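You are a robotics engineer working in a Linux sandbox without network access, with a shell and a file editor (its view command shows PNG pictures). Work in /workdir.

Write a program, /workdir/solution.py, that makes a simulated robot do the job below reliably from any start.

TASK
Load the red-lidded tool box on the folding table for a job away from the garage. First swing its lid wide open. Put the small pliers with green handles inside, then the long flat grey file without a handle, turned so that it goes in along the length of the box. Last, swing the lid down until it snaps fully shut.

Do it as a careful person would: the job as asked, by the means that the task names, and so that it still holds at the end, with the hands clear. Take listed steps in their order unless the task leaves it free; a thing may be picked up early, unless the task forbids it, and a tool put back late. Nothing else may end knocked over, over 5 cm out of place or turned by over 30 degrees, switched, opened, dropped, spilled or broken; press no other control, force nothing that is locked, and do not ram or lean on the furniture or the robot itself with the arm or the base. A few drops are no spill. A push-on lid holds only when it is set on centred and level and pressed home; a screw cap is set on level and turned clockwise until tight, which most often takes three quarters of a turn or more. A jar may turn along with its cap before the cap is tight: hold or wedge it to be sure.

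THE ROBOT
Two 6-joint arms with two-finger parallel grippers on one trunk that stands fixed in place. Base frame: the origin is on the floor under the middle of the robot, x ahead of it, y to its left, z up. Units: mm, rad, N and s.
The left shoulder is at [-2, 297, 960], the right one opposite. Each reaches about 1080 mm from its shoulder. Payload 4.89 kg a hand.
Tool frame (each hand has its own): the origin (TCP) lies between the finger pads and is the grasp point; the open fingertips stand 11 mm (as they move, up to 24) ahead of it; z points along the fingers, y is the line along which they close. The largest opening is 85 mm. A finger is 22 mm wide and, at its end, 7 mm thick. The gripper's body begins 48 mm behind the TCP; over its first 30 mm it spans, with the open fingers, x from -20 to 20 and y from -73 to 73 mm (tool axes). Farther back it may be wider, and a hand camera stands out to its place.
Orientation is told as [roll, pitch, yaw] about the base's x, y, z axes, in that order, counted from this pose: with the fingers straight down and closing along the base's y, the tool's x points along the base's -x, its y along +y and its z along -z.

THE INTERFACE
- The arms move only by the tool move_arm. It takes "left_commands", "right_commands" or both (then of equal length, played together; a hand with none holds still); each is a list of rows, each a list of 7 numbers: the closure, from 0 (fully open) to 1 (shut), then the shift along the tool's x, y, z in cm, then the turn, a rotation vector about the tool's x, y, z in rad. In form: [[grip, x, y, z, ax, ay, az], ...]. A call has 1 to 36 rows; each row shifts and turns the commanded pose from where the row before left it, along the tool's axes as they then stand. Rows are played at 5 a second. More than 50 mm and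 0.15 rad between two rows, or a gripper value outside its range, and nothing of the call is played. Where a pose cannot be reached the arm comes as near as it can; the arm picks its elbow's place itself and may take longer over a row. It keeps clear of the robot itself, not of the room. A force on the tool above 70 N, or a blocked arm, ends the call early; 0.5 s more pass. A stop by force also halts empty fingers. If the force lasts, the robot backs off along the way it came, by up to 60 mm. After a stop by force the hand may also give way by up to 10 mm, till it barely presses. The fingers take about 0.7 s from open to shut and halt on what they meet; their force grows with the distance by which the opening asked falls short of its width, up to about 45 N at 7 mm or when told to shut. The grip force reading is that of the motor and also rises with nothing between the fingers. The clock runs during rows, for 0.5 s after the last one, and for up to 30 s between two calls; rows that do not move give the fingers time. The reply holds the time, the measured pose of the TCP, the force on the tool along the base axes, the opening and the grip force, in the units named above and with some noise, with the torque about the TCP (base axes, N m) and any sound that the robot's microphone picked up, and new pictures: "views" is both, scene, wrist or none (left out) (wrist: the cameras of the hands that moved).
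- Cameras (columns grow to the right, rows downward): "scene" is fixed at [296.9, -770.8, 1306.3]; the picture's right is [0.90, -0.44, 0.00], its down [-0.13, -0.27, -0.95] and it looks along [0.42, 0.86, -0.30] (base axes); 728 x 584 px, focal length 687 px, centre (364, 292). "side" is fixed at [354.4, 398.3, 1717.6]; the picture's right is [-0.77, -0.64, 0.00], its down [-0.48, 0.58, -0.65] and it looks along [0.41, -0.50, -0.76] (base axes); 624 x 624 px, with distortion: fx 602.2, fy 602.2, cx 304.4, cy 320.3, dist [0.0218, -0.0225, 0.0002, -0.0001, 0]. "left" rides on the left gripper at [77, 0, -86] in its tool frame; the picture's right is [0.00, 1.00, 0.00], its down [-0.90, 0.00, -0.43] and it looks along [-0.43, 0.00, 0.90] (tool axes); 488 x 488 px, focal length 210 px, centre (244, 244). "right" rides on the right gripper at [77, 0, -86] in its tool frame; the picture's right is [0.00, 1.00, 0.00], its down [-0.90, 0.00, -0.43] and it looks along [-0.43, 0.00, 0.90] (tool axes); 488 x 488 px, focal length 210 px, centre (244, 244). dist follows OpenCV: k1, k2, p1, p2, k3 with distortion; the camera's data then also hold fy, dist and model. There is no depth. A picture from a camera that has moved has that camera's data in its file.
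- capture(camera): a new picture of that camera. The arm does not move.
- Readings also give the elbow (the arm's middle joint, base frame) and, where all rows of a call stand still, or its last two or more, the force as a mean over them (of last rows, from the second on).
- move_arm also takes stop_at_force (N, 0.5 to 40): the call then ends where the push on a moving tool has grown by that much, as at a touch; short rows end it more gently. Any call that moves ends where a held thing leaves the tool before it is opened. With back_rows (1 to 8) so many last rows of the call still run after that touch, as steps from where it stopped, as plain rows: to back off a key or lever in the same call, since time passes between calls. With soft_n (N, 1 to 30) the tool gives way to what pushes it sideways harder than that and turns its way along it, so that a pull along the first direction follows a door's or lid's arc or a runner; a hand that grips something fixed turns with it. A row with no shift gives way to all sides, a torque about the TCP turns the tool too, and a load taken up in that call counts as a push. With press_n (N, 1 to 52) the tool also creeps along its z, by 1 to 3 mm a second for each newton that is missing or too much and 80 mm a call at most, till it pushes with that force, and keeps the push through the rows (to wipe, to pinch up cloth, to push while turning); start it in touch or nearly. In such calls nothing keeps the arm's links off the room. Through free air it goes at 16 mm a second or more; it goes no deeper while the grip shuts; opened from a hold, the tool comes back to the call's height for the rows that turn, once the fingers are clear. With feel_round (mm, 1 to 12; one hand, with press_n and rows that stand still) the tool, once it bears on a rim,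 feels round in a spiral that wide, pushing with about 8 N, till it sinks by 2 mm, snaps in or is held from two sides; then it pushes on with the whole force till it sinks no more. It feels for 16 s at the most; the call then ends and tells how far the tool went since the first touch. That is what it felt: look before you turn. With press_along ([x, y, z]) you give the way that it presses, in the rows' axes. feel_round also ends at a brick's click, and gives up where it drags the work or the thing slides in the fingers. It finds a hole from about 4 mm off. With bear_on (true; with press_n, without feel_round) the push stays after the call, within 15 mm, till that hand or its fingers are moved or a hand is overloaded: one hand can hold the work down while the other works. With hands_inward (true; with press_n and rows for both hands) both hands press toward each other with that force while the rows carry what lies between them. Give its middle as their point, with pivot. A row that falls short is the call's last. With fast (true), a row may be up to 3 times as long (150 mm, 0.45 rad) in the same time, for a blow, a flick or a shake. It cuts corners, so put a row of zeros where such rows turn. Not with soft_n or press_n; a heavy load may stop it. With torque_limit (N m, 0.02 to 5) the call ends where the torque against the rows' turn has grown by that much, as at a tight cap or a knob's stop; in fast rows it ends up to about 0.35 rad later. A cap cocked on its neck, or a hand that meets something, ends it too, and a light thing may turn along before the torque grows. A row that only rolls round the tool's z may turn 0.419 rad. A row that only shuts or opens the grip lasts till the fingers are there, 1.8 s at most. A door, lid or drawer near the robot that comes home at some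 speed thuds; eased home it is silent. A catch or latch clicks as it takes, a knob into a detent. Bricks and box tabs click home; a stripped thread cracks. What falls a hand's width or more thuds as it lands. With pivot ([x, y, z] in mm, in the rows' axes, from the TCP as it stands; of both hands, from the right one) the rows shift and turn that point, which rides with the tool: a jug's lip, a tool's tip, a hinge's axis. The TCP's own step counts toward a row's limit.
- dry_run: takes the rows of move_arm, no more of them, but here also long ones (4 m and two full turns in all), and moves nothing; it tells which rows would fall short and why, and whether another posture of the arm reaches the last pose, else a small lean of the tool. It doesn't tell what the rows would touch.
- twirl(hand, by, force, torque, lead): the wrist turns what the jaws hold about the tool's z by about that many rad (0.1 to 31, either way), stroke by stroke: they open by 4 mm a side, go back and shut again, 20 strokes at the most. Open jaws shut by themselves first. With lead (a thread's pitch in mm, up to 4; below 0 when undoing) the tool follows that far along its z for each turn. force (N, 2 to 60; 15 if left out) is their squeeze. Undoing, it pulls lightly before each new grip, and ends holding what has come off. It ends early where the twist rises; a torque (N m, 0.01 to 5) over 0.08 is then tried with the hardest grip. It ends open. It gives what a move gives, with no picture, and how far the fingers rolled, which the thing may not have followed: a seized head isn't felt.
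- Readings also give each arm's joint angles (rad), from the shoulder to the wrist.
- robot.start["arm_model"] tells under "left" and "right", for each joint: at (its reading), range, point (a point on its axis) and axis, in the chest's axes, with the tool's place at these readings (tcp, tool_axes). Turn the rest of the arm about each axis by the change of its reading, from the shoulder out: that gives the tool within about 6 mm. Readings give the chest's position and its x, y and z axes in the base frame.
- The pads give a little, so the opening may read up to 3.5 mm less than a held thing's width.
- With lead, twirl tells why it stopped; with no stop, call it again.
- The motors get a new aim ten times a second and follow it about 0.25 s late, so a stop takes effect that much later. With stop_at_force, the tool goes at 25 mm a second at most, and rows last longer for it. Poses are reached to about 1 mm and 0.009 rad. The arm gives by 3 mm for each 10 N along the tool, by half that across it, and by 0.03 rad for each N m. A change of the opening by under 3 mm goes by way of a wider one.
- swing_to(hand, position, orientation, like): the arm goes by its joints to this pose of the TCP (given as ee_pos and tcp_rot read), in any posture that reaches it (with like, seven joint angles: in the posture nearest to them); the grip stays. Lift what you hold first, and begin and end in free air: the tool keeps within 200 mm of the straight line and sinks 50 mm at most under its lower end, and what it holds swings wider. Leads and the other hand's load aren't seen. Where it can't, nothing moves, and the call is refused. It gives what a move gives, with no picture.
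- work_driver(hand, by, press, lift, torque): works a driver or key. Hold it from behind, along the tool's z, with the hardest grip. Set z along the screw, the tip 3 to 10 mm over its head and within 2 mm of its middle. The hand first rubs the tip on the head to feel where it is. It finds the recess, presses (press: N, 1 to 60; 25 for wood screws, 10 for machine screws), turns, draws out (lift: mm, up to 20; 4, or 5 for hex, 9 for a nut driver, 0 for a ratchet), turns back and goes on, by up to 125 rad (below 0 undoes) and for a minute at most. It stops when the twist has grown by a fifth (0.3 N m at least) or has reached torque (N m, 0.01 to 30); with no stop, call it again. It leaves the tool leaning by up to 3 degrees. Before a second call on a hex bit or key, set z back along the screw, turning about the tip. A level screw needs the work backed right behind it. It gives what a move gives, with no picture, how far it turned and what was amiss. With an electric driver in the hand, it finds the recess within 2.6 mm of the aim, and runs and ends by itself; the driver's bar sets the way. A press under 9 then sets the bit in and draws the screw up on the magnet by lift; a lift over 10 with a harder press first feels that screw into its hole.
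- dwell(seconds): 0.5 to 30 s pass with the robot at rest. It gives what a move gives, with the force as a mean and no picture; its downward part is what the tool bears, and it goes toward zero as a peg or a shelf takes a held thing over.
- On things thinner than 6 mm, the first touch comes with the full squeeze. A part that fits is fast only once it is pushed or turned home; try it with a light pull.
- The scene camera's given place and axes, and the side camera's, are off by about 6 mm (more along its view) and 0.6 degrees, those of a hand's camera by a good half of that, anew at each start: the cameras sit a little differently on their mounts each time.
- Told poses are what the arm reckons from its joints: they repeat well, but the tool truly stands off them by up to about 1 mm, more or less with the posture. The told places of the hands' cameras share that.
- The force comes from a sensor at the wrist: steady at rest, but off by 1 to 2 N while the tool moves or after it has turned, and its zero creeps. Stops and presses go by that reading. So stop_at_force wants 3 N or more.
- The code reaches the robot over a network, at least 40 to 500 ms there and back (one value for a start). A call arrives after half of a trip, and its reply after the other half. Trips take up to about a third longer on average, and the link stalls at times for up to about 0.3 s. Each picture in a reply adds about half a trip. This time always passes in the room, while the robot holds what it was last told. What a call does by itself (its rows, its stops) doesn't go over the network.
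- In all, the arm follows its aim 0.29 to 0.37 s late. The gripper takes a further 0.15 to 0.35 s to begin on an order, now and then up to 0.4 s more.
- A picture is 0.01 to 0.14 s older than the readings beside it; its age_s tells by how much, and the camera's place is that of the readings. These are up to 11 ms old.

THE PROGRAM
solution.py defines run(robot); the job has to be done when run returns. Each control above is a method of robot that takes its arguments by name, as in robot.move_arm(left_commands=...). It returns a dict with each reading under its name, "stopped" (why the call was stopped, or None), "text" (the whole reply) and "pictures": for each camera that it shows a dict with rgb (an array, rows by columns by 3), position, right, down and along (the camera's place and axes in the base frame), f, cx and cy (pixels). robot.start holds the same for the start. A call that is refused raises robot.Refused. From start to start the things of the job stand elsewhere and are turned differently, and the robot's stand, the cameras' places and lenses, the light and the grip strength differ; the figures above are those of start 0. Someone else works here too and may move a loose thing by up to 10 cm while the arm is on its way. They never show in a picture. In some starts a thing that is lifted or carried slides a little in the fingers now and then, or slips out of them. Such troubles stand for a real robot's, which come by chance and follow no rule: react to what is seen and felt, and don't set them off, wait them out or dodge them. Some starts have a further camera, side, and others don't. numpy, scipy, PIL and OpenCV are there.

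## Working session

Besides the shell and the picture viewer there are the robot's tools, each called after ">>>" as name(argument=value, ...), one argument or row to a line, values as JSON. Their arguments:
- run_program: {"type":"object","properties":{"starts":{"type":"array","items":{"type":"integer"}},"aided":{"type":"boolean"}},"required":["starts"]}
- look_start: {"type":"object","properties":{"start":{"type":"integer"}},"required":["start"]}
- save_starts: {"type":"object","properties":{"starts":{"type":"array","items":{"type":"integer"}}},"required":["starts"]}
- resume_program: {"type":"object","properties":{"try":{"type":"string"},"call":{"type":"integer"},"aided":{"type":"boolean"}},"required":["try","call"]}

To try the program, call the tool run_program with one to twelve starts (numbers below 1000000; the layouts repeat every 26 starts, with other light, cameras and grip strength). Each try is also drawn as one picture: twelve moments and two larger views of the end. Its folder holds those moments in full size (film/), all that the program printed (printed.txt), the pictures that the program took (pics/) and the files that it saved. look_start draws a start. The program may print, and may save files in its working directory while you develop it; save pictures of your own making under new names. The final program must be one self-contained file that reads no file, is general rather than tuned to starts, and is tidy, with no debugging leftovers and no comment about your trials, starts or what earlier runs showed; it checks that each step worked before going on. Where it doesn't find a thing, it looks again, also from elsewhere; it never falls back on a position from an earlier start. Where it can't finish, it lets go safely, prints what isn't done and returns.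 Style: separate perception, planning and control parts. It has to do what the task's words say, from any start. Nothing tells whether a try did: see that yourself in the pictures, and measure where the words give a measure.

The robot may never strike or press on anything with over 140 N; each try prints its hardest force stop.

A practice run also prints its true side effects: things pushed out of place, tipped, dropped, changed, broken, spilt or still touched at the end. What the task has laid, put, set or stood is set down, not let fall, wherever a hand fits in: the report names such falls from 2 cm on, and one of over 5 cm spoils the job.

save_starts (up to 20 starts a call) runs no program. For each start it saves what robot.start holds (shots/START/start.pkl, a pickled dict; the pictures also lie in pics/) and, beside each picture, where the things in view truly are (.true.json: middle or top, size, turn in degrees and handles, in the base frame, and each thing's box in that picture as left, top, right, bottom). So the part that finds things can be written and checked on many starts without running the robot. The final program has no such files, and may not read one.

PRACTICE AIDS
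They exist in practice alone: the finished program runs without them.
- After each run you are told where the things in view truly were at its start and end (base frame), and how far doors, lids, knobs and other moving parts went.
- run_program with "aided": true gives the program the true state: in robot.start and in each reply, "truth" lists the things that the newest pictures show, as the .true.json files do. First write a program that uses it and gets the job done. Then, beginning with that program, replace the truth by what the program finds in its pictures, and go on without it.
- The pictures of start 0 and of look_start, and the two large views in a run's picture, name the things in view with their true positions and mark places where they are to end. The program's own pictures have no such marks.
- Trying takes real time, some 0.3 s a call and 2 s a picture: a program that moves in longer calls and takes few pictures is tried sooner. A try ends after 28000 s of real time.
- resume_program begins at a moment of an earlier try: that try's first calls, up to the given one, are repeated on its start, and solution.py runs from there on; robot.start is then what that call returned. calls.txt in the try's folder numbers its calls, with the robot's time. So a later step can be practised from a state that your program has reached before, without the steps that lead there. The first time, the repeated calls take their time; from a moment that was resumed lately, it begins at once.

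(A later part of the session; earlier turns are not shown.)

```bash
cd /workdir && ls && cat build.sh && wc -l src/*.py && cat src/5_job.py
```

```text
build.sh
c1.py
c2.py
c3.py
c4.py
c5.py
c6.py
c7.py
c8.py
cal.pkl
cal2.pkl
cv.py
e1.py
e2.py
e3.py
e4.py
e5.py
e6.py
fp.py
ik.py
lg.py
lib0.py
mont.py
pics
rp.py
runs
shots
sol.py
solution.py
spy.py
src
src_v11
src_v20
src_v26
start0
summ.py
t1.py
t10.py
t11.py
t12.py
t13.py
t14.py
t15.py
t16.py
t17.py
t18.py
t19.py
t2.py
t20.py
t21.py
t22.py
t23.py
t24.py
t25.py
t26.py
t27.py
t28.py
t29.py
t3.py
t30.py
t31.py
t32.py
t33.py
t34.py
t35.py
t36.py
t37.py
t38.py
t39.py
t4.py
t40.py
t41.py
t42.py
t43.py
t44.py
t5.py
t6.py
t7.py
t8.py
t9.py
tl.py
v
#!/bin/bash
cd /workdir && cat src/[1-5]_*.py > sol.py && if [ "$1" = final ]; then cp sol.py solution.py; else cat sol.py spy.py > solution.py; fi
if [ "$1" = drop ]; then sed -i "s/^DROP = ()/DROP = ('pliers', 'file')/" solution.py; fi
if [ "$1" = snug ]; then sed -i "s/^SNUG = False/SNUG = True/" solution.py; fi
  315 src/1_models.py
  509 src/2_perception.py
  235 src/3_planning.py
  134 src/4_control.py
  377 src/5_job.py
 1570 total


# ======================================================================================
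# The job
# ======================================================================================

class Job:
    """The steps of the job. Each one checks its result, and may be run again after a setback."""
    LOOKOUTS = (Pose(np.array([450.0, -150.0, 1280.0]), tool_axes(0.0, 20.0)),
                Pose(np.array([450.0, -350.0, 1280.0]), tool_axes(-35.0, 25.0)),
                Pose(np.array([480.0, 0.0, 1280.0]), tool_axes(35.0, 25.0)))
    MISSES_A_TURN = 3  # After so many misses of one hand, the other one has its turn.

    def __init__(self, robot):
        readings = dict(robot.start)
        self.hands = {side: Hand(robot, readings, side) for side in ("left", "right")}
        self.lid_hand = self.hands["right"]
        self.first_views = [self.hands[name].view(picture) if name in self.hands else View(picture)
                            for name, picture in robot.start["pictures"].items()]
        self.box = None
        self.failed_grasps = []
        self.misses = Counter()  # By the kind of tool and the hand.
        # By the kind of tool:
        self.begun, self.lifted, self.laid = set(), set(), set()
        self.last_seen, self.contents = {}, {}
        self.tries_inside = dict.fromkeys(FINDERS, 5)
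        self.two_handed_tries = 6

    def other(self, hand):
        return self.hands["left" if hand.side == "right" else "right"]

    def use(self, hand):
        """That hand, with the other one out of its way."""
        self.other(hand).park()
        return hand

    # ---- the box -----------------------------------------------------------------------

    @property
    def lid_is_open(self):
        return self.box is not None and self.box.lid == Box.LID_STOP

    @property
    def before_tab(self):
        return stand_off(tab_grip(self.box, self.box.lid))

    def locate_box(self):
        views, self.first_views = self.first_views, []
        box = find_box(views)
        for lookout in self.LOOKOUTS:
            if box is None:
                views.append(self.use(self.hands["right"]).look_from(lookout))
                box = find_box(views)
        if box is not None:
            self.lid_hand = hand = self.use(self.hands["left" if box.y > 0.0 else "right"])
            above = hand.look_from(viewpoint(box, (-170.0, 0.0, 400.0)))
            box = find_box(views + [above])
        if box is not None:
            aslant = hand.look_from(viewpoint(box, (-200.0, 0.0, 250.0), 45.0))
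            box, agreement = fit_box([above, aslant], box, (15, 15, 15, 5, 0.01))
        if box is not None and agreement > 0.55:
            close = hand.look_from(stand_off(tab_grip(box, 0.0)))
            box, agreement = fit_box([close], box, (4, 4, 4, 1, 0.001))
        if box is None or agreement < 0.7:
            raise Setback("the box is not to be seen clearly")
        self.box = replace(box, lid=0.0)
        for kind in FINDERS:
            tool = find_tool(kind, above, box, False, box.frame.position, 450.0)
            if tool is not None:
                self.last_seen[kind] = tool.middle

    def check_box(self, pose, tolerance):
        """Look at the box from a pose, and follow it if it has moved by more than the tolerance."""
        seen = measure_box(self.use(self.lid_hand).look_from(pose), self.box)
        if seen is None:
            raise Setback("the box is not to be seen clearly")
        self.box = seen if seen.distance_from(self.box) > tolerance else replace(self.box, lid=seen.lid)

    def check_from_afar(self):
        self.check_box(viewpoint(self.box, (-130.0, 0.0, 400.0), 45.0), 15.0)

    def check_from_tab(self):
        self.check_box(self.before_tab, 0.0)

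    def swing_lid(self, goal):
        """Pinch the lid's tab, swing it to an angle, let go and stand off."""
        hand = self.lid_hand
        self.check_from_tab()
        try:
            hand.creep(tab_grip(self.box, self.box.lid))
            hand.set_opening(Box.TAB_WIDTH - 15.0)
            if not hand.grips(Box.TAB_WIDTH):
                raise Setback("the fingers do not hold the lid's tab")
            hand.heard_click = False
            hand.follow([tab_grip(self.box, angle) for angle in lid_angles(self.box.lid, goal)])
            if goal <= 0.0 and not hand.heard_click:
                hand.touch(tab_grip(self.box, -3.0), 15.0)
        finally:
            hand.set_opening(FULL_OPENING)
            hand.move(stand_off(hand.pose))

    def open_lid(self):
        if not self.lid_hand.is_at(self.before_tab, 10.0):
            self.check_from_afar()
        if not self.lid_is_open:
            self.swing_lid(Box.LID_STOP - 3.0)
            self.box = replace(self.box, lid=Box.LID_STOP)
            self.check_from_tab()
        if not self.lid_is_open:
            raise Setback(f"the lid stands at {self.box.lid:.0f} degrees")

    def shut_lid(self):
        hand = self.lid_hand
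        self.check_from_afar()
        hand.heard_click = False
        if self.box.lid > 5.0:
            self.swing_lid(0.0)
            self.box = replace(self.box, lid=0.0)
        if not hand.heard_click:
            self.press_lid()
        self.check_from_tab()
        if self.box.lid > (1.5 if hand.heard_click else 0.6):
            raise Setback("the lid has not snapped shut")

    def press_lid(self):
        """Press on the front of a lid that rests on its catch."""
        hand, aslant = self.lid_hand, viewpoint(self.box, (-200.0, 0.0, 250.0), 45.0)
        top = self.box.lid_frame.to_base(Box.LID_MIDDLE + (-75.0, 0.0, Box.LID_HALF[2]))
        pose = standing_pose(top, 0.0, self.box.yaw)
        hand.move(aslant, pose.backed(50.0), opening=0.0)
        hand.touch(pose.backed(-20.0), 20.0)
        hand.move(pose.backed(50.0), aslant)

    # ---- the tools ---------------------------------------------------------------------

    def stow(self, kind):
        """Lay a tool in the box and see it there. One that has slipped in is picked up and laid anew."""
        if kind in self.begun:
            self.check_from_afar()
            self.check_from_tab()
            if not self.lid_is_open:
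                self.open_lid()
        self.begun.add(kind)
        for _ in range(5):
            hand, view, tool = self.search(kind)
            if kind in self.contents:
                if kind in self.laid:
                    return
                if not self.tries_inside[kind]:
                    print(f"Not laid by hand, but left in the box after a slip: the {kind.NAME}.")
                    return
                self.tries_inside[kind] -= 1
            self.fetch(hand, tool, Clutter(view, self.box, tool, self.contents_but(tool)))
        raise Setback(f"still no {kind.NAME} laid in the box")

    def hand_for(self, kind, point):
        """The hand that needs to stretch least to bring a tool from a point into the box."""
        leeway = Box.HALF[1] - 20.0 - kind(0.0, 0.0, 0.0, 0.0).half_length
        goal = self.box.frame.to_base([0.0, np.clip(self.box.frame.to_local(point)[1], -leeway, leeway), 0.0])

        def stretch(hand):
            return max(np.linalg.norm(end[:2] - hand.shoulder) for end in (point, goal))

        return min(self.hands.values(), key=lambda hand: (self.misses[kind, hand] // self.MISSES_A_TURN, stretch(hand)))

    def search(self, kind):
        """Look down from one place after another, till a tool is seen from right above it."""
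        spots = [self.box.frame.to_base([*spot, 0.0]) for spot in SEARCH_SPOTS]
        if kind in self.last_seen:
            spots.insert(0, self.last_seen[kind])
        for _ in range(2 * len(SEARCH_SPOTS)):
            if not spots:
                break
            spot = spots.pop(0)
            hand, pose = self.use(self.hand_for(kind, spot)), viewpoint_over(self.box, spot)
            if not hand.can_reach(pose):
                continue
            view = hand.look_from(pose)
            tool = self.make_out(kind, view, spot)
            if tool is None:
                continue
            self.note(tool)
            if np.linalg.norm(viewpoint_over(self.box, tool.middle).position - pose.position) < 70.0:
                return hand, view, tool
            spots.insert(0, tool.middle)
        raise Setback(f"no {kind.NAME} to be seen")

    def make_out(self, kind, view, spot):
        """A tool as a view shows it: in the box, if it has been lifted, or else on the table round a spot."""
        tool = None
        if kind in self.laid:  # Where the hand has felt it come to rest, a fainter match will do.
            tool = find_tool(kind, view, self.box, True, self.last_seen[kind], 40.0, strictness=0.7)
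        if kind in self.lifted and tool is None:
            tool = find_tool(kind, view, self.box, True, self.box.frame.position, 180.0)
        return tool or find_tool(kind, view, self.box, False, spot, 300.0)

    def note(self, tool):
        """Keep in mind where a tool lies."""
        self.last_seen[type(tool)] = tool.middle
        self.contents.pop(type(tool), None)
        if self.box.holds(tool.middle):
            self.contents[type(tool)] = tool

    def contents_but(self, tool):
        return [other for kind, other in self.contents.items() if kind is not type(tool)]

    def planners(self, hand, tool):
        """The grasp planners to try in turn, each with the most clutter that a tool may be dragged onto for it."""
        if isinstance(tool, File) and not self.box.holds(tool.middle) and self.two_handed_tries:
            self.two_handed_tries -= 1
            yield partial(plan_deep_grasps, toward_helper=self.other(hand).shoulder - hand.shoulder), 0.15
        yield plan_grasps, 1.0

    def fetch(self, hand, tool, clutter):
        """Bring a tool into the box, or, if it lies too near a wall, first to where the hands fit round it."""
        for planner, most_clutter in self.planners(hand, tool):
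            grasps = planner(tool, self.box, clutter, self.failed_grasps)
            for grasp, placement in plan_transfers(tool, grasps, self.box, self.contents_but(tool)):
                if self.can_transfer(hand, tool, grasp, placement):
                    return self.transfer(hand, tool, grasp, placement)
            goal = None if grasps else free_place(tool, self.box, clutter, planner, most_clutter)
            for press, end in plan_drags(tool, goal, self.box)[:8] if goal else ():
                if hand.can_reach(hover_over(self.box, press), press, end):
                    return self.drag_clear(hand, tool, goal, press, end)
        self.misses[type(tool), hand] += self.MISSES_A_TURN
        raise Setback(f"no way for the {hand.side} hand to bring the {tool.NAME} to the box")

    def can_transfer(self, hand, tool, grasp, placement):
        """Whether the arms reach all the way from a grasp to a placement."""
        if grasp.aid and not self.other(hand).can_reach(hover_over(self.box, grasp.aid.pose), grasp.aid.pose):
            return False
        carry = plan_carry(tool, grasp, placement, self.box)
        return hand.can_reach(hover_over(self.box, grasp.pose), grasp.pose, *carry, placement.pose)

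    def drag_clear(self, hand, tool, goal, press, end):
        """Draw a tool away from the box's wall with the fingertips."""
        top = hover_over(self.box, press)
        hand.move(top, opening=tool.STRADDLE)
        try:
            hand.creep(press.backed(15.0))
            if not hand.touch(press.backed(-8.0), 5.0):
                raise Setback(f"the fingertips did not meet the {tool.NAME}")
            hand.drag(end, 8.0)
            self.note(goal)
        finally:
            hand.move(hand.pose.shifted((top.position - press.position) / 6.0), top, step=hand.LOADED_STEP)

    def transfer(self, hand, tool, grasp, placement):
        """Pick a tool up and lay it down in the box."""
        kind = type(tool)
        hand.move(hover_over(self.box, grasp.pose), opening=tool.OPENING)
        try:
            self.misses[kind, hand] += 1
            if grasp.aid:
                self.take_with_aid(hand, tool, grasp)
            else:
                self.take(hand, tool, grasp)
            self.misses[kind, hand] = 0
            self.lifted.add(kind)
            self.laid.discard(kind)
            self.contents.pop(kind, None)
            self.carry(hand, tool, grasp, placement)
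            self.laid.add(kind)
            self.note(placement.tool)
        finally:
            self.let_go(hand, tool)

    def take(self, hand, tool, grasp):
        """Come down to a tool, look at it once more and close on it. Gives the tool as it was last seen."""
        self.failed_grasps.append(grasp)
        hand.creep(grasp.pose.backed(24.0))
        if not self.box.holds(tool.middle):
            tool = self.look_closely(hand, tool, grasp)
        self.close_round(hand, tool, grasp)
        self.failed_grasps.pop()
        return tool

    def take_with_aid(self, hand, tool, grasp):
        """Have the other hand raise the end of a tool, and close on its middle."""
        helper = self.other(hand)
        helper.move(hover_over(self.box, grasp.aid.pose), opening=tool.OPENING)
        try:
            tool = self.take(helper, tool, grasp.aid)
            helper.move(tilting_pose(helper.pose), step=8.0)
            hand.creep(grasp.pose.backed(40.0))
            self.close_round(hand, tool, grasp)
        finally:
            self.let_go(helper, tool)
            helper.park()

    def look_closely(self, hand, tool, grasp):
        """A tool as it is seen from close above the table, if it still lies under the hand."""
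        seen = find_tool(type(tool), hand.look(), self.box, False, tool.middle, 110.0, strictness=0.7)
        if seen is None:
            raise Setback(f"no {tool.NAME} to be seen under the hand")
        self.note(seen)
        shift, twist = grasp.offset_to(seen)
        if np.linalg.norm(seen.middle - tool.middle) > 14.0 or np.linalg.norm(shift) > 7.0 or abs(twist) > 8.0:
            raise Setback(f"the hand is no longer over the {tool.NAME}")
        return seen

    def close_round(self, hand, tool, grasp):
        """Come down round a tool till the fingertips touch the ground, and close on it."""
        pose = grasp.pose.shifted(grasp.offset_to(tool)[0])
        hand.move(pose.backed(30.0 if grasp.aid else 16.0))
        if not hand.touch(pose.backed(-6.0), 5.0):
            raise Setback("the fingertips did not meet the ground")
        hand.move(hand.pose.shifted(1.5 * UP))
        hand.set_opening(0.0)
        if not hand.grips(tool.WIDTH):
            raise Setback(f"the fingers closed to {hand.opening:.0f} mm, so not on the {tool.NAME}")

    def carry(self, hand, tool, grasp, placement):
        """Carry a held tool to its place. Where that fails, and it is still held, put it back."""
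        lifted, top, *across = plan_carry(tool, grasp, placement, self.box)
        try:
            hand.move(lifted, step=8.0)
            hand.move(top, *across, step=hand.LOADED_STEP)
            self.set_down(hand, tool, placement.pose)
        except Setback:
            if hand.grips(tool.WIDTH):
                hand.move(hover_over(self.box, hand.pose), top, step=hand.LOADED_STEP)
                self.set_down(hand, tool, grasp.pose)
            raise
        finally:
            self.last_seen[type(tool)] = hand.pose.position

    def set_down(self, hand, tool, pose):
        """Lower a held tool till it bears. One that hangs askew is pressed flat."""
        if not hand.grips(tool.WIDTH):
            raise Setback(f"the hand no longer holds the {tool.NAME}")
        hand.play(hand.rows([pose.shifted(20.0 * UP)], 10.0), stop_at_force=hand.GUARD_FORCE)
        for force in (4.0, 9.0):
            try:
                hand.touch(pose.shifted(-6.0 * UP), force)
            except Slip:
                print(f"The {tool.NAME} left the fingers while being set down.")
            height = hand.pose.position[2] - pose.position[2]
            if height < 4.0 or not hand.grips(tool.WIDTH):
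                break
        if height > 20.0:
            raise Setback(f"something is in the way of the {tool.NAME}")

    def let_go(self, hand, tool):
        """Open the fingers and rise. A tool that is still held up is first lowered onto what lies below."""
        height = hand.pose.position[2] - tip_reach(tool.WIDTH) - self.box.table
        if hand.grips(tool.WIDTH) and height > 30.0:
            hand.touch(hand.pose.shifted(-height * UP), hand.GUARD_FORCE)
        hand.set_opening(tool.WIDTH + 9.0)
        hand.move(hover_over(self.box, hand.pose), step=hand.LOADED_STEP)


def attempt(name, step, tries):
    """Run a step till it comes off, and tell whether it did."""
    for _ in range(tries):
        try:
            step()
            return True
        except Setback as trouble:
            print(f"Trying to {name}: {trouble}.")
    return False


def run(robot):
    job = Job(robot)
    for hand in job.hands.values():
        attempt(f"calibrate the {hand.side} camera", hand.calibrate, 2)
    # Each step has a name, what it needs to begin, what it does and how often it is tried.
    steps = [("find the box", lambda: True, job.locate_box, 3),
             ("open the lid", lambda: job.box is not None, job.open_lid, 4),
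             ("lay the pliers in the box", lambda: job.lid_is_open, lambda: job.stow(Pliers), 10),
             ("lay the file in the box", lambda: Pliers in job.contents, lambda: job.stow(File), 10),
             ("shut the lid", lambda: File in job.contents, job.shut_lid, 4)]
    not_done = [name for name, is_ready, step, tries in steps if not (is_ready() and attempt(name, step, tries))]
    for hand in job.hands.values():
        attempt(f"park the {hand.side} hand", hand.park, 2)
    print("Not done: " + ", ".join(not_done) + "." if not_done else "The box is loaded and shut.")
```

```bash
cd /workdir && cat src/4_control.py src/3_planning.py
```

```text
# ======================================================================================
# Control
# ======================================================================================

class Setback(Exception):
    """A step did not come off."""


class Slip(Setback):
    """A held thing has left the fingers."""


class Hand:
    """An arm with its gripper and camera. Both hands share one record of the newest readings."""
    MOST_ROWS = 36
    TURN_STEP = 0.13
    FREE_STEP, LOADED_STEP, TOUCH_STEP = 40.0, 25.0, 3.0
    GUARD_FORCE = 7.0

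    def __init__(self, robot, readings, side):
        self.robot, self.readings, self.side = robot, readings, side
        self.mount = Mount()
        self.closure = 0.0
        self.heard_click = False
        self.shoulder = np.array(readings["arm_model"][side]["point"][0][:2])
        self.rest = Pose(np.array([380.0, 380.0 * np.sign(self.shoulder[1]), 1250.0]), tool_axes())

    @property
    def pose(self):
        axes = Rotation.from_euler("xyz", self.readings[f"{self.side}_tcp_rot"]).as_matrix() @ tool_axes()
        return Pose(np.array(self.readings[f"{self.side}_ee_pos"], float), axes)

    @property
    def opening(self):
        return self.readings[f"{self.side}_opening"]

    def is_at(self, pose, within):
        return (np.linalg.norm(self.pose.position - pose.position) < within
                and np.linalg.norm(rotation_vector(self.pose.axes.T @ pose.axes)) < within / 150.0)

    def grips(self, width):
        return self.closure > 1.0 - width / FULL_OPENING and abs(self.opening - width) < 3.0

    def rows(self, poses, step, turn_step=TURN_STEP):
        steps = path(self.pose, poses, step, turn_step)
        return [[self.closure, *(last.to_local(goal.position) / 10.0).tolist(),
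                 *rotation_vector(last.axes.T @ goal.axes).tolist()] for last, goal in zip(steps, steps[1:])]

    def still_rows(self, count):
        return [[self.closure] + [0.0] * 6] * count

    def ask(self, control, **arguments):
        try:
            return control(**arguments)
        except self.robot.Refused as refusal:
            raise Setback(f"the robot refused a call ({refusal})") from refusal

    def play(self, rows, **options):
        """Play rows, and tell whether the hand met something on the way."""
        for first in range(0, len(rows), self.MOST_ROWS):
            commands = {f"{self.side}_commands": rows[first:first + self.MOST_ROWS]}
            reply = self.ask(self.robot.move_arm, **commands, views="none", **options)
            self.readings.update(reply)
            self.heard_click |= "click" in reply["text"]
            if reply["stopped"] and "held thing left" in reply["stopped"]:
                raise Slip(f"what the {self.side} hand held has left its fingers")
            if reply["stopped"]:
                return True
        return False

    def can_reach(self, *poses):
        reply = self.ask(self.robot.dry_run, **{f"{self.side}_commands": self.rows(poses, 150.0, 0.8)})
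        return "would fall short" not in reply["text"]

    def move(self, *poses, opening=None, step=FREE_STEP, **options):
        """Go through poses where nothing should be in the way."""
        if opening is not None:
            self.closure = 1.0 - opening / FULL_OPENING
        for way in (poses, poses[-1:]):
            if self.play(self.rows(way, step) + self.still_rows(1), **options):
                raise Setback(f"the {self.side} hand met something on its way")
            if self.is_at(poses[-1], 6.0):
                return
        raise Setback(f"the {self.side} hand did not get where it should")

    def follow(self, poses):
        """Go through poses with a hinged thing in the fingers, in one go, so that no strain adds up."""
        if self.play(self.rows(poses, 20.0) + self.still_rows(1)):
            raise Setback(f"the {self.side} hand met something on its way")

    def creep(self, pose):
        """Go to a pose close by other things, slowly and ready to stop."""
        self.move(pose, step=10.0, stop_at_force=self.GUARD_FORCE)

    def touch(self, pose, force):
        """Go toward a pose, and tell whether the hand met something with that force."""
        return self.play(self.rows([pose], self.TOUCH_STEP), stop_at_force=force)

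    def drag(self, goal, force):
        """Slide on the level to over or under a pose, pressing down all the way."""
        level = goal.shifted((self.pose.position[2] - goal.position[2]) * UP)
        down = (self.pose.axes.T @ -UP).tolist()
        self.play(self.rows([level], 4.0, 0.03) + self.still_rows(1), press_n=force, press_along=down)

    def set_opening(self, opening):
        self.closure = 1.0 - opening / FULL_OPENING
        self.play(self.still_rows(4))

    def view(self, picture):
        view = View(picture, self.mount, self.pose, self.opening)
        if self.opening > FULL_OPENING - 1.0:
            self.mount.calibrate(view)
        return view

    def look(self):
        return self.view(self.ask(self.robot.capture, camera=self.side)["pictures"][self.side])

    def look_from(self, pose):
        self.move(pose, opening=FULL_OPENING)
        return self.look()

    def calibrate(self):
        """Hold the fingers against one background after another, till the camera's mount is known."""
        outward = np.sign(self.shoulder[1])
        for count, (heading, pitch) in enumerate(((0, -25), (40, -25), (70, 0), (0, 20), (-40, -25))):
            if count < 2 or not self.mount.calibrated:
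                self.look_from(Pose(self.rest.position, tool_axes(outward * heading, pitch)))
        self.park()

    def park(self):
        if not self.is_at(self.rest, 20.0):
            self.move(self.rest)


# ======================================================================================
# Planning
# ======================================================================================

CARRY_HEIGHT = Box.RIM + 36.0
LEAST_CLEARANCE = 4.0
GOOD_CLEARANCE = 12.0
MOST_HEADING = 135.0
STAND_OFF = 80.0
FILE_TILT = 5.5  # With one end raised by this angle, the file's middle lies 12 mm over the table.
SEARCH_SPOTS = ((-140.0, 220.0), (-180.0, 0.0), (-140.0, -220.0), (-60.0, 380.0), (0.0, 0.0))


def rotation_vector(matrix):
    return Rotation.from_matrix(matrix).as_rotvec()


def path(start, poses, step, turn_step):
    """Poses in small steps along straight lines. The heading never swings through the back."""
    steps = [start]
    for goal in poses:
        last = steps[-1]
        lean = about("z", -last.heading) @ last.axes
        tilt = rotation_vector(lean.T @ about("z", -goal.heading) @ goal.axes)
        shift, swing = goal.position - last.position, goal.heading - last.heading
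        count = max(np.linalg.norm(shift) / step, (np.linalg.norm(tilt) + abs(np.radians(swing))) / turn_step, 1.0)
        for share in np.linspace(0.0, 1.0, int(np.ceil(count)) + 1)[1:]:
            axes = about("z", last.heading + share * swing) @ lean @ turn(share * tilt)
            steps.append(Pose(last.position + share * shift, axes))
    return steps


def viewpoint(box, spot, pitch=0.0):
    """A pose to look from, at a spot in the box's frame."""
    return Pose(box.frame.to_base(spot), tool_axes(box.yaw, pitch))


def viewpoint_over(box, point):
    """A pose that looks down on a point from in front of the open lid; in the box, on its whole floor."""
    x, y, _ = box.frame.to_local(point)
    return viewpoint(box, (-15.0, y, 200.0) if box.holds(point) else (min(x - 20.0, -60.0), y, 265.0))


def tab_grip(box, angle):
    """The pose that pinches the lid's tab by its ends: level at first, then tipping with the lid."""
    axes = tool_axes(box.yaw, 90.0 - max(angle - 60.0, 0.0))
    tab = replace(box, lid=angle).lid_frame.to_base(Box.TAB)
    return Pose(tab - axes @ (7.8, 0.0, tip_reach(Box.TAB_WIDTH) - 2.8), axes)


def stand_off(grip):
    """A pose behind a grip on the tab. It dips a little, as the arm cannot draw a level hand far in."""
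    return Pose(grip.position, grip.axes @ about("y", 10.0)).backed(STAND_OFF)


def lid_angles(start, goal):
    """The angles through which the lid is swung, in finer steps near its catch."""
    angles = np.r_[0.0, 0.5, 1.0, 2.0, 4.0, np.arange(6.0, Box.LID_STOP, 4.0)]
    passed = angles[(angles - start) * (angles - goal) < 0.0]
    return [*(passed if goal > start else passed[::-1]), goal]


def standing_pose(point, opening, heading, pitch=0.0, roll=0.0):
    """The pose of a hand that stands on its fingertips, to either side of a point."""
    axes = tool_axes(heading, pitch, roll)
    rise = (opening / 2.0 + 7.0) * abs(np.sin(np.radians(roll)))
    return Pose(point + rise * UP - axes @ (11.0 * np.sign(pitch), 0.0, tip_reach(opening)), axes)


def hover_over(box, pose):
    """A pose drawn up till the fingertips are above the rim: straight in the box, else along the fingers."""
    rise = max(box.table + CARRY_HEIGHT + tip_reach(0.0) - pose.position[2], 0.0)
    return pose.shifted(rise * UP) if box.holds(pose.position) else pose.backed(rise / -pose.axes[2, 2])


def approach_clearance(box, pose, opening):
    """How near the hand comes to the box on its way down to a standing pose."""
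    if abs(pose.heading) > MOST_HEADING:
        return -np.inf
    rises = np.linspace(0.0, 0.85, 6)[:, None, None] * (hover_over(box, pose).position - pose.position)
    return box.clearance(pose.to_base(hand_shell(opening)) + rises, box.holds(pose.position))


def footprints(pose, tool):
    """Points that the fingertips sweep as they come down round a tool and close."""
    aside = between(tool.WIDTH / 2.0 + 3.0, tool.OPENING / 2.0 + 8.0, 2.0)
    return pose.to_base(grid(between(-12.0, 12.0, 3.0), np.r_[-aside, aside], [tip_reach(tool.OPENING)]))


def crowding(clearance):
    return max(GOOD_CLEARANCE - clearance, 0.0) / 4.0


@dataclass(frozen=True)
class Grasp:
    """A hand's pose at a hold. The other hand may aid it, with a grasp by which it first tilts the tool."""
    hold: Hold
    pose: Pose
    cost: float
    aid: "Grasp" = None

    def is_like(self, other):
        return (np.linalg.norm(self.pose.position - other.pose.position) < 8.0
                and abs(self.pose.heading - other.pose.heading) < 20.0)

    def offset_to(self, tool):
        """The sideways shift and the turn from this grasp's hold to the nearest hold of a tool."""
        hold = min(tool.holds(), key=lambda other: np.linalg.norm(other.point - self.hold.point))
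        across = about("z", hold.direction)[:, 1]
        twist = wrap(2.0 * (hold.direction - self.hold.direction)) / 2.0
        return across * (across @ (hold.point - self.hold.point)), twist


def plan_grasps(tool, box, clutter, failed=(), clearance=LEAST_CLEARANCE):
    """The ways to grasp a tool that keep the hand off the box, the best first."""
    grasps = []
    for hold, flip, (pitch, roll) in itertools.product(tool.holds(), (0.0, 180.0), tool.LEANS):
        pose = standing_pose(hold.point, tool.OPENING, hold.direction + flip, pitch, roll)
        room = approach_clearance(box, pose, tool.OPENING)
        if room >= clearance:
            grasp = Grasp(hold, pose, hold.cost + abs(pitch) / 12.0 + abs(roll) / 4.0 + abs(pose.heading) / 300.0
                          + crowding(room) + 8.0 * clutter.at(footprints(pose, tool)))
            grasps.append(replace(grasp, cost=grasp.cost + 1.5 * sum(map(grasp.is_like, failed))))
    return sorted(grasps, key=lambda grasp: grasp.cost)


def plan_deep_grasps(file, box, clutter, failed=(), clearance=LEAST_CLEARANCE, *, toward_helper):
    """The ways to get the thin file deep between the fingers while the other hand holds up its end."""
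    heading = file.yaw if file.frame.axes[:2, 0] @ toward_helper > 0.0 else file.yaw + 180.0
    ahead, middle, grasps = about("z", heading)[:, 0], Hold(file.frame.position, file.yaw, 0.0), []
    pose = standing_pose(middle.point - 11.0 * ahead, file.OPENING, heading, FILE_TILT)
    if approach_clearance(box, pose, file.OPENING) < clearance:
        return []
    for inset, pitch in itertools.product((12.0, 24.0), (25.0, 35.0)):
        end = Hold(middle.point + (file.BLADE / 2.0 - inset) * ahead, file.yaw, inset / 12.0)
        pinch = standing_pose(end.point, file.OPENING, heading + 180.0, pitch)
        room = approach_clearance(box, pinch, file.OPENING)
        if room >= clearance:
            cost = end.cost + pitch / 20.0 + crowding(room) + 8.0 * clutter.at(footprints(pinch, file))
            aid = Grasp(end, pinch, cost)
            grasps.append(Grasp(middle, pose, cost + 1.5 * sum(map(aid.is_like, failed)), aid))
    return sorted(grasps, key=lambda grasp: grasp.cost)


def tilting_pose(pinch):
    """The pose of a hand that has raised the end of the file, about its far end on the table."""
    ahead = about("z", pinch.heading)
    pivot = pinch.to_base([0.0, 0.0, tip_reach(File.WIDTH)]) + File.BLADE * ahead[:, 0]
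    tilt = turn(np.radians(FILE_TILT) * ahead[:, 1])
    return Pose(pivot + tilt @ (pinch.position - pivot), tilt @ pinch.axes)


def free_place(tool, box, clutter, planner, most_clutter):
    """A tool that is too near a wall, moved to the best place nearby where a planner finds grasps; or None."""
    squaring = wrap(4.0 * (box.yaw - tool.yaw)) / 4.0
    options = []
    for slant in (0.0, -40.0, 40.0):
        for distance in np.arange(5.0, 91.0, 5.0):
            twist = np.clip(squaring, -tool.TWIST * distance, tool.TWIST * distance)
            moved = tool.moved(distance * about("z", slant) @ box.off_wall(tool.middle), twist)
            grasps = planner(moved, box, clutter, clearance=GOOD_CLEARANCE - 2.0)
            if grasps:
                if clutter.at(moved.body) <= most_clutter:
                    options.append((distance / 30.0 + 8.0 * clutter.at(moved.body) + grasps[0].cost / 2.0, moved))
                break
    return min(options, key=lambda option: option[0])[1] if options else None


def plan_drags(tool, goal, box):
    """The ways to press on a tool with both fingertips and drag it to a goal, as first and last pose."""
    options = []
    pitches, asides = (-32.0, -24.0, 10.0, 20.0, 30.0), (0.0, tool.WIDTH / 2.0 - 5.0)
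    for hold, side, pitch, aside in itertools.product(tool.presses(), (-90.0, 90.0), pitches, asides):
        point = hold.point + tool.THICKNESS * UP + aside * box.off_wall(tool.middle)
        press = standing_pose(point, tool.STRADDLE, hold.direction + side, pitch)
        ends = press, tool.riding(press, goal)
        room = min(approach_clearance(box, end, tool.STRADDLE) for end in ends)
        if room > 0.0:
            options.append((hold.cost + abs(pitch) / 20.0 + aside / 5.0 + crowding(room), ends))
    return [ends for _, ends in sorted(options, key=lambda option: option[0])]


@dataclass(frozen=True)
class Placement:
    """A tool laid in the box, and the pose of the hand that holds it there."""
    tool: Tool
    pose: Pose
    cost: float


def plan_placements(tool, grasp, box, contents):
    """The ways to lay a grasped tool along the box's floor, clear of its contents, the best first."""
    taken = cKDTree(np.concatenate([other.body[:, :2] for other in contents])) if contents else None
    placements = []
    for yaw, y in itertools.product((box.yaw - 90.0, box.yaw + 90.0), np.arange(-120.0, 121.0, 15.0)):
        spin = about("z", yaw - tool.yaw)
        options = []
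        for x in np.arange(-36.0, 37.0, 4.0):
            spot = box.frame.to_base([x, y, box.FLOOR])
            origin = spot + spin @ (tool.frame.position - grasp.hold.point)
            laid = replace(tool, x=origin[0], y=origin[1], level=origin[2], yaw=yaw)
            pose = tool.riding(grasp.pose, laid)
            if abs(pose.heading) > MOST_HEADING or box.clearance(laid.body, True) < GOOD_CLEARANCE:
                continue
            room = box.clearance(pose.to_base(hand_shell(tool.OPENING)), True)
            if room < LEAST_CLEARANCE:
                continue
            if taken is None:  # The first tool goes to the back and leaves the front free.
                gap = box.frame.to_local(laid.middle)[0] / 3.0
            else:
                gap = taken.query(np.concatenate([laid.body, footprints(pose, tool)])[:, :2])[0].min()
            travel = np.linalg.norm(spot - grasp.hold.point) / 150.0 + abs(pose.heading - grasp.pose.heading) / 60.0
            options.append(Placement(laid, pose, travel + crowding(room) + crowding(gap)))
        placements += sorted(options, key=lambda option: option.cost)[:1]
    return sorted(placements, key=lambda placement: placement.cost)


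def plan_transfers(tool, grasps, box, contents):
    """The best grasps, each with its best placements, as pairs in the order of their joint cost."""
    pairs = [(grasp, placement) for grasp in grasps[:8]
             for placement in plan_placements(tool, grasp, box, contents)[:3]]
    return sorted(pairs, key=lambda pair: pair[0].cost + pair[1].cost)


def plan_carry(tool, grasp, placement, box):
    """The poses from a grasp up past the box's wall and across to above a placement."""
    top, over_box = hover_over(box, grasp.pose), hover_over(box, placement.pose)
    rise = top.position - grasp.pose.position
    if not box.holds(tool.middle):
        room = min(box.clearance(tool.body + share * rise, False) for share in np.linspace(0.3, 0.8, 6))
        top = top.shifted(np.clip(1.5 * (GOOD_CLEARANCE + 3.0 - room), 0.0, 40.0) * box.off_wall(tool.middle))
    halfway = Pose((top.position + over_box.position) / 2.0, over_box.axes)
    return [grasp.pose.shifted(rise / 8.0), top, halfway, over_box]
```

```bash
cd /workdir && cat src/1_models.py
```

```text
"""Load the tool box: swing its lid open, put in the pliers and then the file, and shut it.

Units are mm, N and degrees. Points are in the robot's base frame unless said otherwise.
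The file has five parts: models of the things, perception, planning, control and the job.
"""
import itertools
from collections import Counter
from dataclasses import dataclass, replace
from functools import cached_property, lru_cache, partial

import cv2
import numpy as np
from scipy.optimize import least_squares
from scipy.spatial import cKDTree
from scipy.spatial.transform import Rotation


# ======================================================================================
# Models: geometry, the hand, the box and the two tools
# ======================================================================================

UP = np.array([0.0, 0.0, 1.0])
FULL_OPENING = 85.0


def turn(rotation_vector):
    """The rotation matrix of a rotation vector in rad."""
    return cv2.Rodrigues(np.asarray(rotation_vector, float))[0]


def about(axis, degrees):
    """The rotation matrix of a turn about "x", "y" or "z"."""
    return turn(np.radians(degrees) * np.eye(3)["xyz".index(axis)])


def wrap(degrees):
    return (degrees + 180.0) % 360.0 - 180.0


def grid(xs, ys, zs):
    return np.array(list(itertools.product(xs, ys, zs)), float)


def between(low, high, step):
    return np.linspace(low, high, max(2, int(np.ceil(abs(high - low) / step)) + 1))


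def tool_axes(heading=0.0, pitch=0.0, roll=0.0):
    """Fingers down, with the camera behind them; a pitch leans them toward the heading."""
    return about("z", heading) @ about("y", -pitch) @ about("x", roll) @ np.diag([-1.0, 1.0, -1.0])


@dataclass(frozen=True)
class Pose:
    position: np.ndarray
    axes: np.ndarray

    def to_base(self, points):
        return np.asarray(points, float) @ self.axes.T + self.position

    def to_local(self, points):
        return (np.asarray(points, float) - self.position) @ self.axes

    def shifted(self, shift):
        return Pose(self.position + shift, self.axes)

    def backed(self, distance):
        """A hand's pose drawn back along its fingers."""
        return self.shifted(-distance * self.axes[:, 2])

    @property
    def heading(self):
        return float(np.degrees(np.arctan2(-self.axes[0, 1], self.axes[1, 1])))


def tip_reach(opening):
    """How far the fingertips stand ahead of the TCP: they swing forward as they close."""
    sine = 0.656 - (FULL_OPENING - opening) / 114.3
    return 11.0 + 53.8 * (np.sqrt(1.0 - sine ** 2) - 0.755)


@lru_cache(maxsize=None)
def hand_shell(opening):
    """Points on the outside of a hand and its camera, in the tool's frame."""
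    tip, half = tip_reach(opening), opening / 2.0
    knuckle = 68.0 + 0.2 * max(opening - 55.0, 0.0)
    # Each section is z, least x, greatest x and half the width in y.
    gripper = [(tip, -11, 11, half + 8), (tip - 36, -11, 11, half + 17), (tip - 50, -20, 20, half + 32),
               (-68, -20, 20, knuckle), (-88, -20, 20, knuckle), (-96, -38, 38, 42), (-240, -40, 40, 42)]
    camera = [(-79, 66, 99, 14), (-116, 38, 99, 14)]
    socket = [(-79, -56, -35, 14), (-121, -56, -35, 14)]
    points = []
    for part in (gripper, camera, socket):
        for first, second in zip(part, part[1:]):
            for share in between(0.0, 1.0, 8.0 / abs(second[0] - first[0])):
                z, low, high, side = (1.0 - share) * np.array(first) + share * np.array(second)
                points += [grid((low, high), between(-side, side, 16), [z]),
                           grid(between(low, high, 16), (-side, side), [z])]
    return np.concatenate(points)


def rounded_outline(half_x, half_y, radius, z):
    """Points round a rectangle with round corners."""
    x, y = half_x - radius, half_y - radius
    arc = np.radians(np.linspace(0.0, 90.0, 5))
    quarter = np.concatenate([grid([half_x], between(0, y, 30), [z]), grid(between(0, x, 30), [half_y], [z]),
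                              np.stack([x + radius * np.cos(arc), y + radius * np.sin(arc), np.full(5, z)], 1)])
    return np.concatenate([quarter * (sx, sy, 1) for sx in (-1, 1) for sy in (-1, 1)])


def block_distance(points, half_sizes):
    """The signed distance of points from a block about the origin."""
    excess = np.abs(points) - half_sizes
    return np.linalg.norm(np.maximum(excess, 0.0), axis=-1) + np.minimum(excess.max(-1), 0.0)


@dataclass(frozen=True)
class Box:
    """The tool box. Its frame lies on the table under its middle, x to the hinge, y along it."""
    x: float
    y: float
    table: float
    yaw: float
    lid: float

    HALF = np.array([104.0, 200.0])
    RIM = 124.0
    FLOOR = 5.0
    WALL = 3.0
    TAPER = 8.0
    FITTINGS = 8.0  # How far the latch plates, and the ribs under them, stand out from the front.
    HINGE = np.array([105.5, 0.0, 125.0])
    LID_STOP = 105.0
    LID_BALANCE = 85.0  # Past this angle the lid leans back on its stop by itself.
    # In the lid's frame, which lies on the hinge and has the box's axes when the lid is shut:
    LID_MIDDLE = np.array([-106.8, 0.0, 28.0])
    LID_HALF = np.array([103.5, 198.9, 28.0])
    LID_SECTIONS = ((-0.3, 0.0), (41.0, 1.0), (46.8, 2.1), (51.9, 5.5), (55.3, 10.5), (56.4, 16.2))
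    LID_CORNER = 15.4
    LID_FRONT = LID_MIDDLE[0] - LID_HALF[0]
    TAB = np.array([-215.0, 0.0, 5.3])
    TAB_WIDTH = 70.0
    PLATE_EDGES = (93.3, 135.0)  # How far to either side the latch plates begin and end on the lid's front.

    @cached_property
    def frame(self):
        return Pose(np.array([self.x, self.y, self.table]), about("z", self.yaw))

    @cached_property
    def lid_frame(self):
        return Pose(self.frame.to_base(self.HINGE), self.frame.axes @ about("y", self.lid))

    @property
    def numbers(self):
        return np.array([self.x, self.y, self.table, self.yaw, self.lid])

    @staticmethod
    @lru_cache(maxsize=None)
    def lid_shell():
        """Points on the outside of the lid, in its frame."""
        sections = [rounded_outline(*(Box.LID_HALF[:2] - inset), max(Box.LID_CORNER - inset, 1.0), height)
                    for height, inset in Box.LID_SECTIONS]
        return np.concatenate(sections) + Box.LID_MIDDLE * (1, 0, 0)

    def outline(self, margin, height):
        """Points round the box at a height, with a margin beyond its rim."""
        return self.frame.to_base(rounded_outline(*(self.HALF + margin), 12.0, height))

    def distance_from(self, other):
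        """How far the corners lie from those of another box, at most."""
        corners = grid((-1, 1), (-1, 1), [0]) * (*self.HALF, 0.0)
        return np.linalg.norm(self.frame.to_base(corners) - other.frame.to_base(corners), axis=1).max()

    def holds(self, point):
        """Whether a point lies over the box's floor."""
        return bool(block_distance(self.frame.to_local(point)[:2], self.HALF) < 0.0)

    def off_wall(self, point):
        """The level direction that leads straight away from the nearest wall, inside or outside."""
        local = self.frame.to_local(point)[:2]
        excess = np.abs(local) - self.HALF
        way = np.sign(local) * np.maximum(excess - min(excess.max() - 1.0, 0.0), 0.0)
        return self.frame.axes[:, :2] @ way / np.linalg.norm(way) * (-1.0 if self.holds(point) else 1.0)

    def clearance(self, points, inside):
        """The least distance of points from the walls and the lid; below zero past a wall."""
        local = self.frame.to_local(points)
        height = local[..., 2]
        taper = self.TAPER * np.clip(1.0 - height / self.RIM, 0.0, 1.0)
        outward = block_distance(local[..., :2], self.HALF - taper[..., None])
        if inside:
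            beside = -outward - self.WALL
        else:
            aside = np.abs(local[..., 1])
            fittings = (local[..., 0] < 0.0) & (aside < 167.0) & (aside > np.where(height > 75.0, 77.0, 112.0))
            beside = outward - self.FITTINGS * fittings
        walls = np.where(height > self.RIM, np.hypot(np.maximum(beside, 0.0), height - self.RIM), beside)
        lid = block_distance(self.lid_frame.to_local(points) - self.LID_MIDDLE, self.LID_HALF)
        return float(min(walls.min(), lid.min()))


@dataclass(frozen=True)
class Hold:
    """A place where the fingers can close across a tool, and the way that it runs there."""
    point: np.ndarray
    direction: float
    cost: float


@dataclass(frozen=True)
class Tool:
    """A tool that lies flat on a level surface, with its frame on that surface.

    Each kind has the MIDDLE of the part that is seen and held, its WIDTH there, the OPENING of fingers that
    come down round it, that of fingers that STRADDLE its top to drag it, the TWIST that they can give it for
    each mm of the way, and the hand's LEANS as pitch and roll.
    """
    x: float
    y: float
    level: float
    yaw: float

    @cached_property
    def frame(self):
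        return Pose(np.array([self.x, self.y, self.level]), about("z", self.yaw))

    @property
    def middle(self):
        return self.frame.to_base([self.MIDDLE, 0.0, self.THICKNESS / 2.0])

    @property
    def half_length(self):
        return np.ptp(self.frame.to_local(self.body)[:, 0]) / 2.0

    def moved(self, shift, twist=0.0):
        """The tool shifted, and turned about its middle."""
        x, y, _ = self.middle + shift + about("z", twist) @ (self.frame.position - self.middle)
        return replace(self, x=x, y=y, yaw=self.yaw + twist)

    def presses(self):
        """The places where the fingertips can press on the tool to drag it."""
        return self.holds()

    def riding(self, pose, goal):
        """Where a pose that is fixed to this tool comes to lie when the tool goes to a goal."""
        return Pose(goal.frame.to_base(self.frame.to_local(pose.position)), about("z", goal.yaw - self.yaw) @ pose.axes)


@dataclass(frozen=True)
class Pliers(Tool):
    """Their frame lies under the joint, with x toward the ends of the handles."""
    spread: float = 0.0

    NAME = "pliers"
    MIDDLE = 66.0
    THICKNESS = 12.0
    WIDTH = 12.3
    OPENING = 22.0
    STRADDLE = 30.0
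    TWIST = 0.0
    LEANS = ((0, 0), (0, 8), (0, -8), (15, 0), (-15, 0), (28, 0))
    MAX_SPREAD = 28.0
    SLEEVE = np.array([(28, 11.0), (36, 11.8), (44, 13.0), (56, 14.4), (68, 15.0), (80, 15.0), (92, 14.6), (106, 13.7)])

    @classmethod
    def on_handles(cls, along, across, spread):
        """Plan positions on both handles, as [..., handle, point, xy], for one or many spreads."""
        along = np.asarray(along, float)
        aside = np.interp(along, *cls.SLEEVE.T) + across
        angle = np.radians(np.asarray(spread, float) / 2.0)[..., None]
        one = np.stack([along * np.cos(angle) - aside * np.sin(angle),
                        along * np.sin(angle) + aside * np.cos(angle)], -1)
        return np.stack([one, one * (1, -1)], -3)

    @cached_property
    def body(self):
        along, across = grid(between(26, 109, 6), (-6, 0, 6), [0]).T[:2]
        plan = np.concatenate([self.on_handles(along, across, self.spread).reshape(-1, 2),
                               grid(between(-28, 26, 6), (-10, 0, 10), [0])[:, :2]])
        return self.frame.to_base(np.c_[plan, np.full(len(plan), self.THICKNESS / 2.0)])

    def holds(self):
        for along, cost in ((66.0, 0.0), (55.0, 0.6), (80.0, 1.0)):
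            for start, middle, end in self.on_handles([along - 10, along, along + 10], 0.0, self.spread):
                slant = np.degrees(np.arctan2(*(end - start)[::-1]))
                yield Hold(self.frame.to_base([*middle, 0.0]), self.yaw + slant, cost)


@dataclass(frozen=True)
class File(Tool):
    """Its frame lies under the middle of the blade. Room for the tang is left at both ends."""
    NAME = "file"
    MIDDLE = 0.0
    THICKNESS = 4.0
    WIDTH = 24.4
    OPENING = 38.0
    STRADDLE = 50.0
    TWIST = 0.4
    LEANS = ((0, 0),)
    BLADE = 200.0
    TANG = 52.0

    @cached_property
    def body(self):
        end, side, z = self.BLADE / 2.0, self.WIDTH / 2.0, [self.THICKNESS / 2.0]
        tang = grid(between(end, end + self.TANG, 6), (-4, 4), z)
        return self.frame.to_base(np.concatenate([grid(between(-end, end, 6), (-side, -4, 4, side), z),
                                                  tang, tang * (-1, 1, 1)]))

    def holds(self, farthest=28.0):
        for along in between(-farthest, farthest, 14.0):
            yield Hold(self.frame.to_base([along, 0.0, 0.0]), self.yaw, abs(along) / 14.0)

    def presses(self):
        return self.holds(70.0)
```

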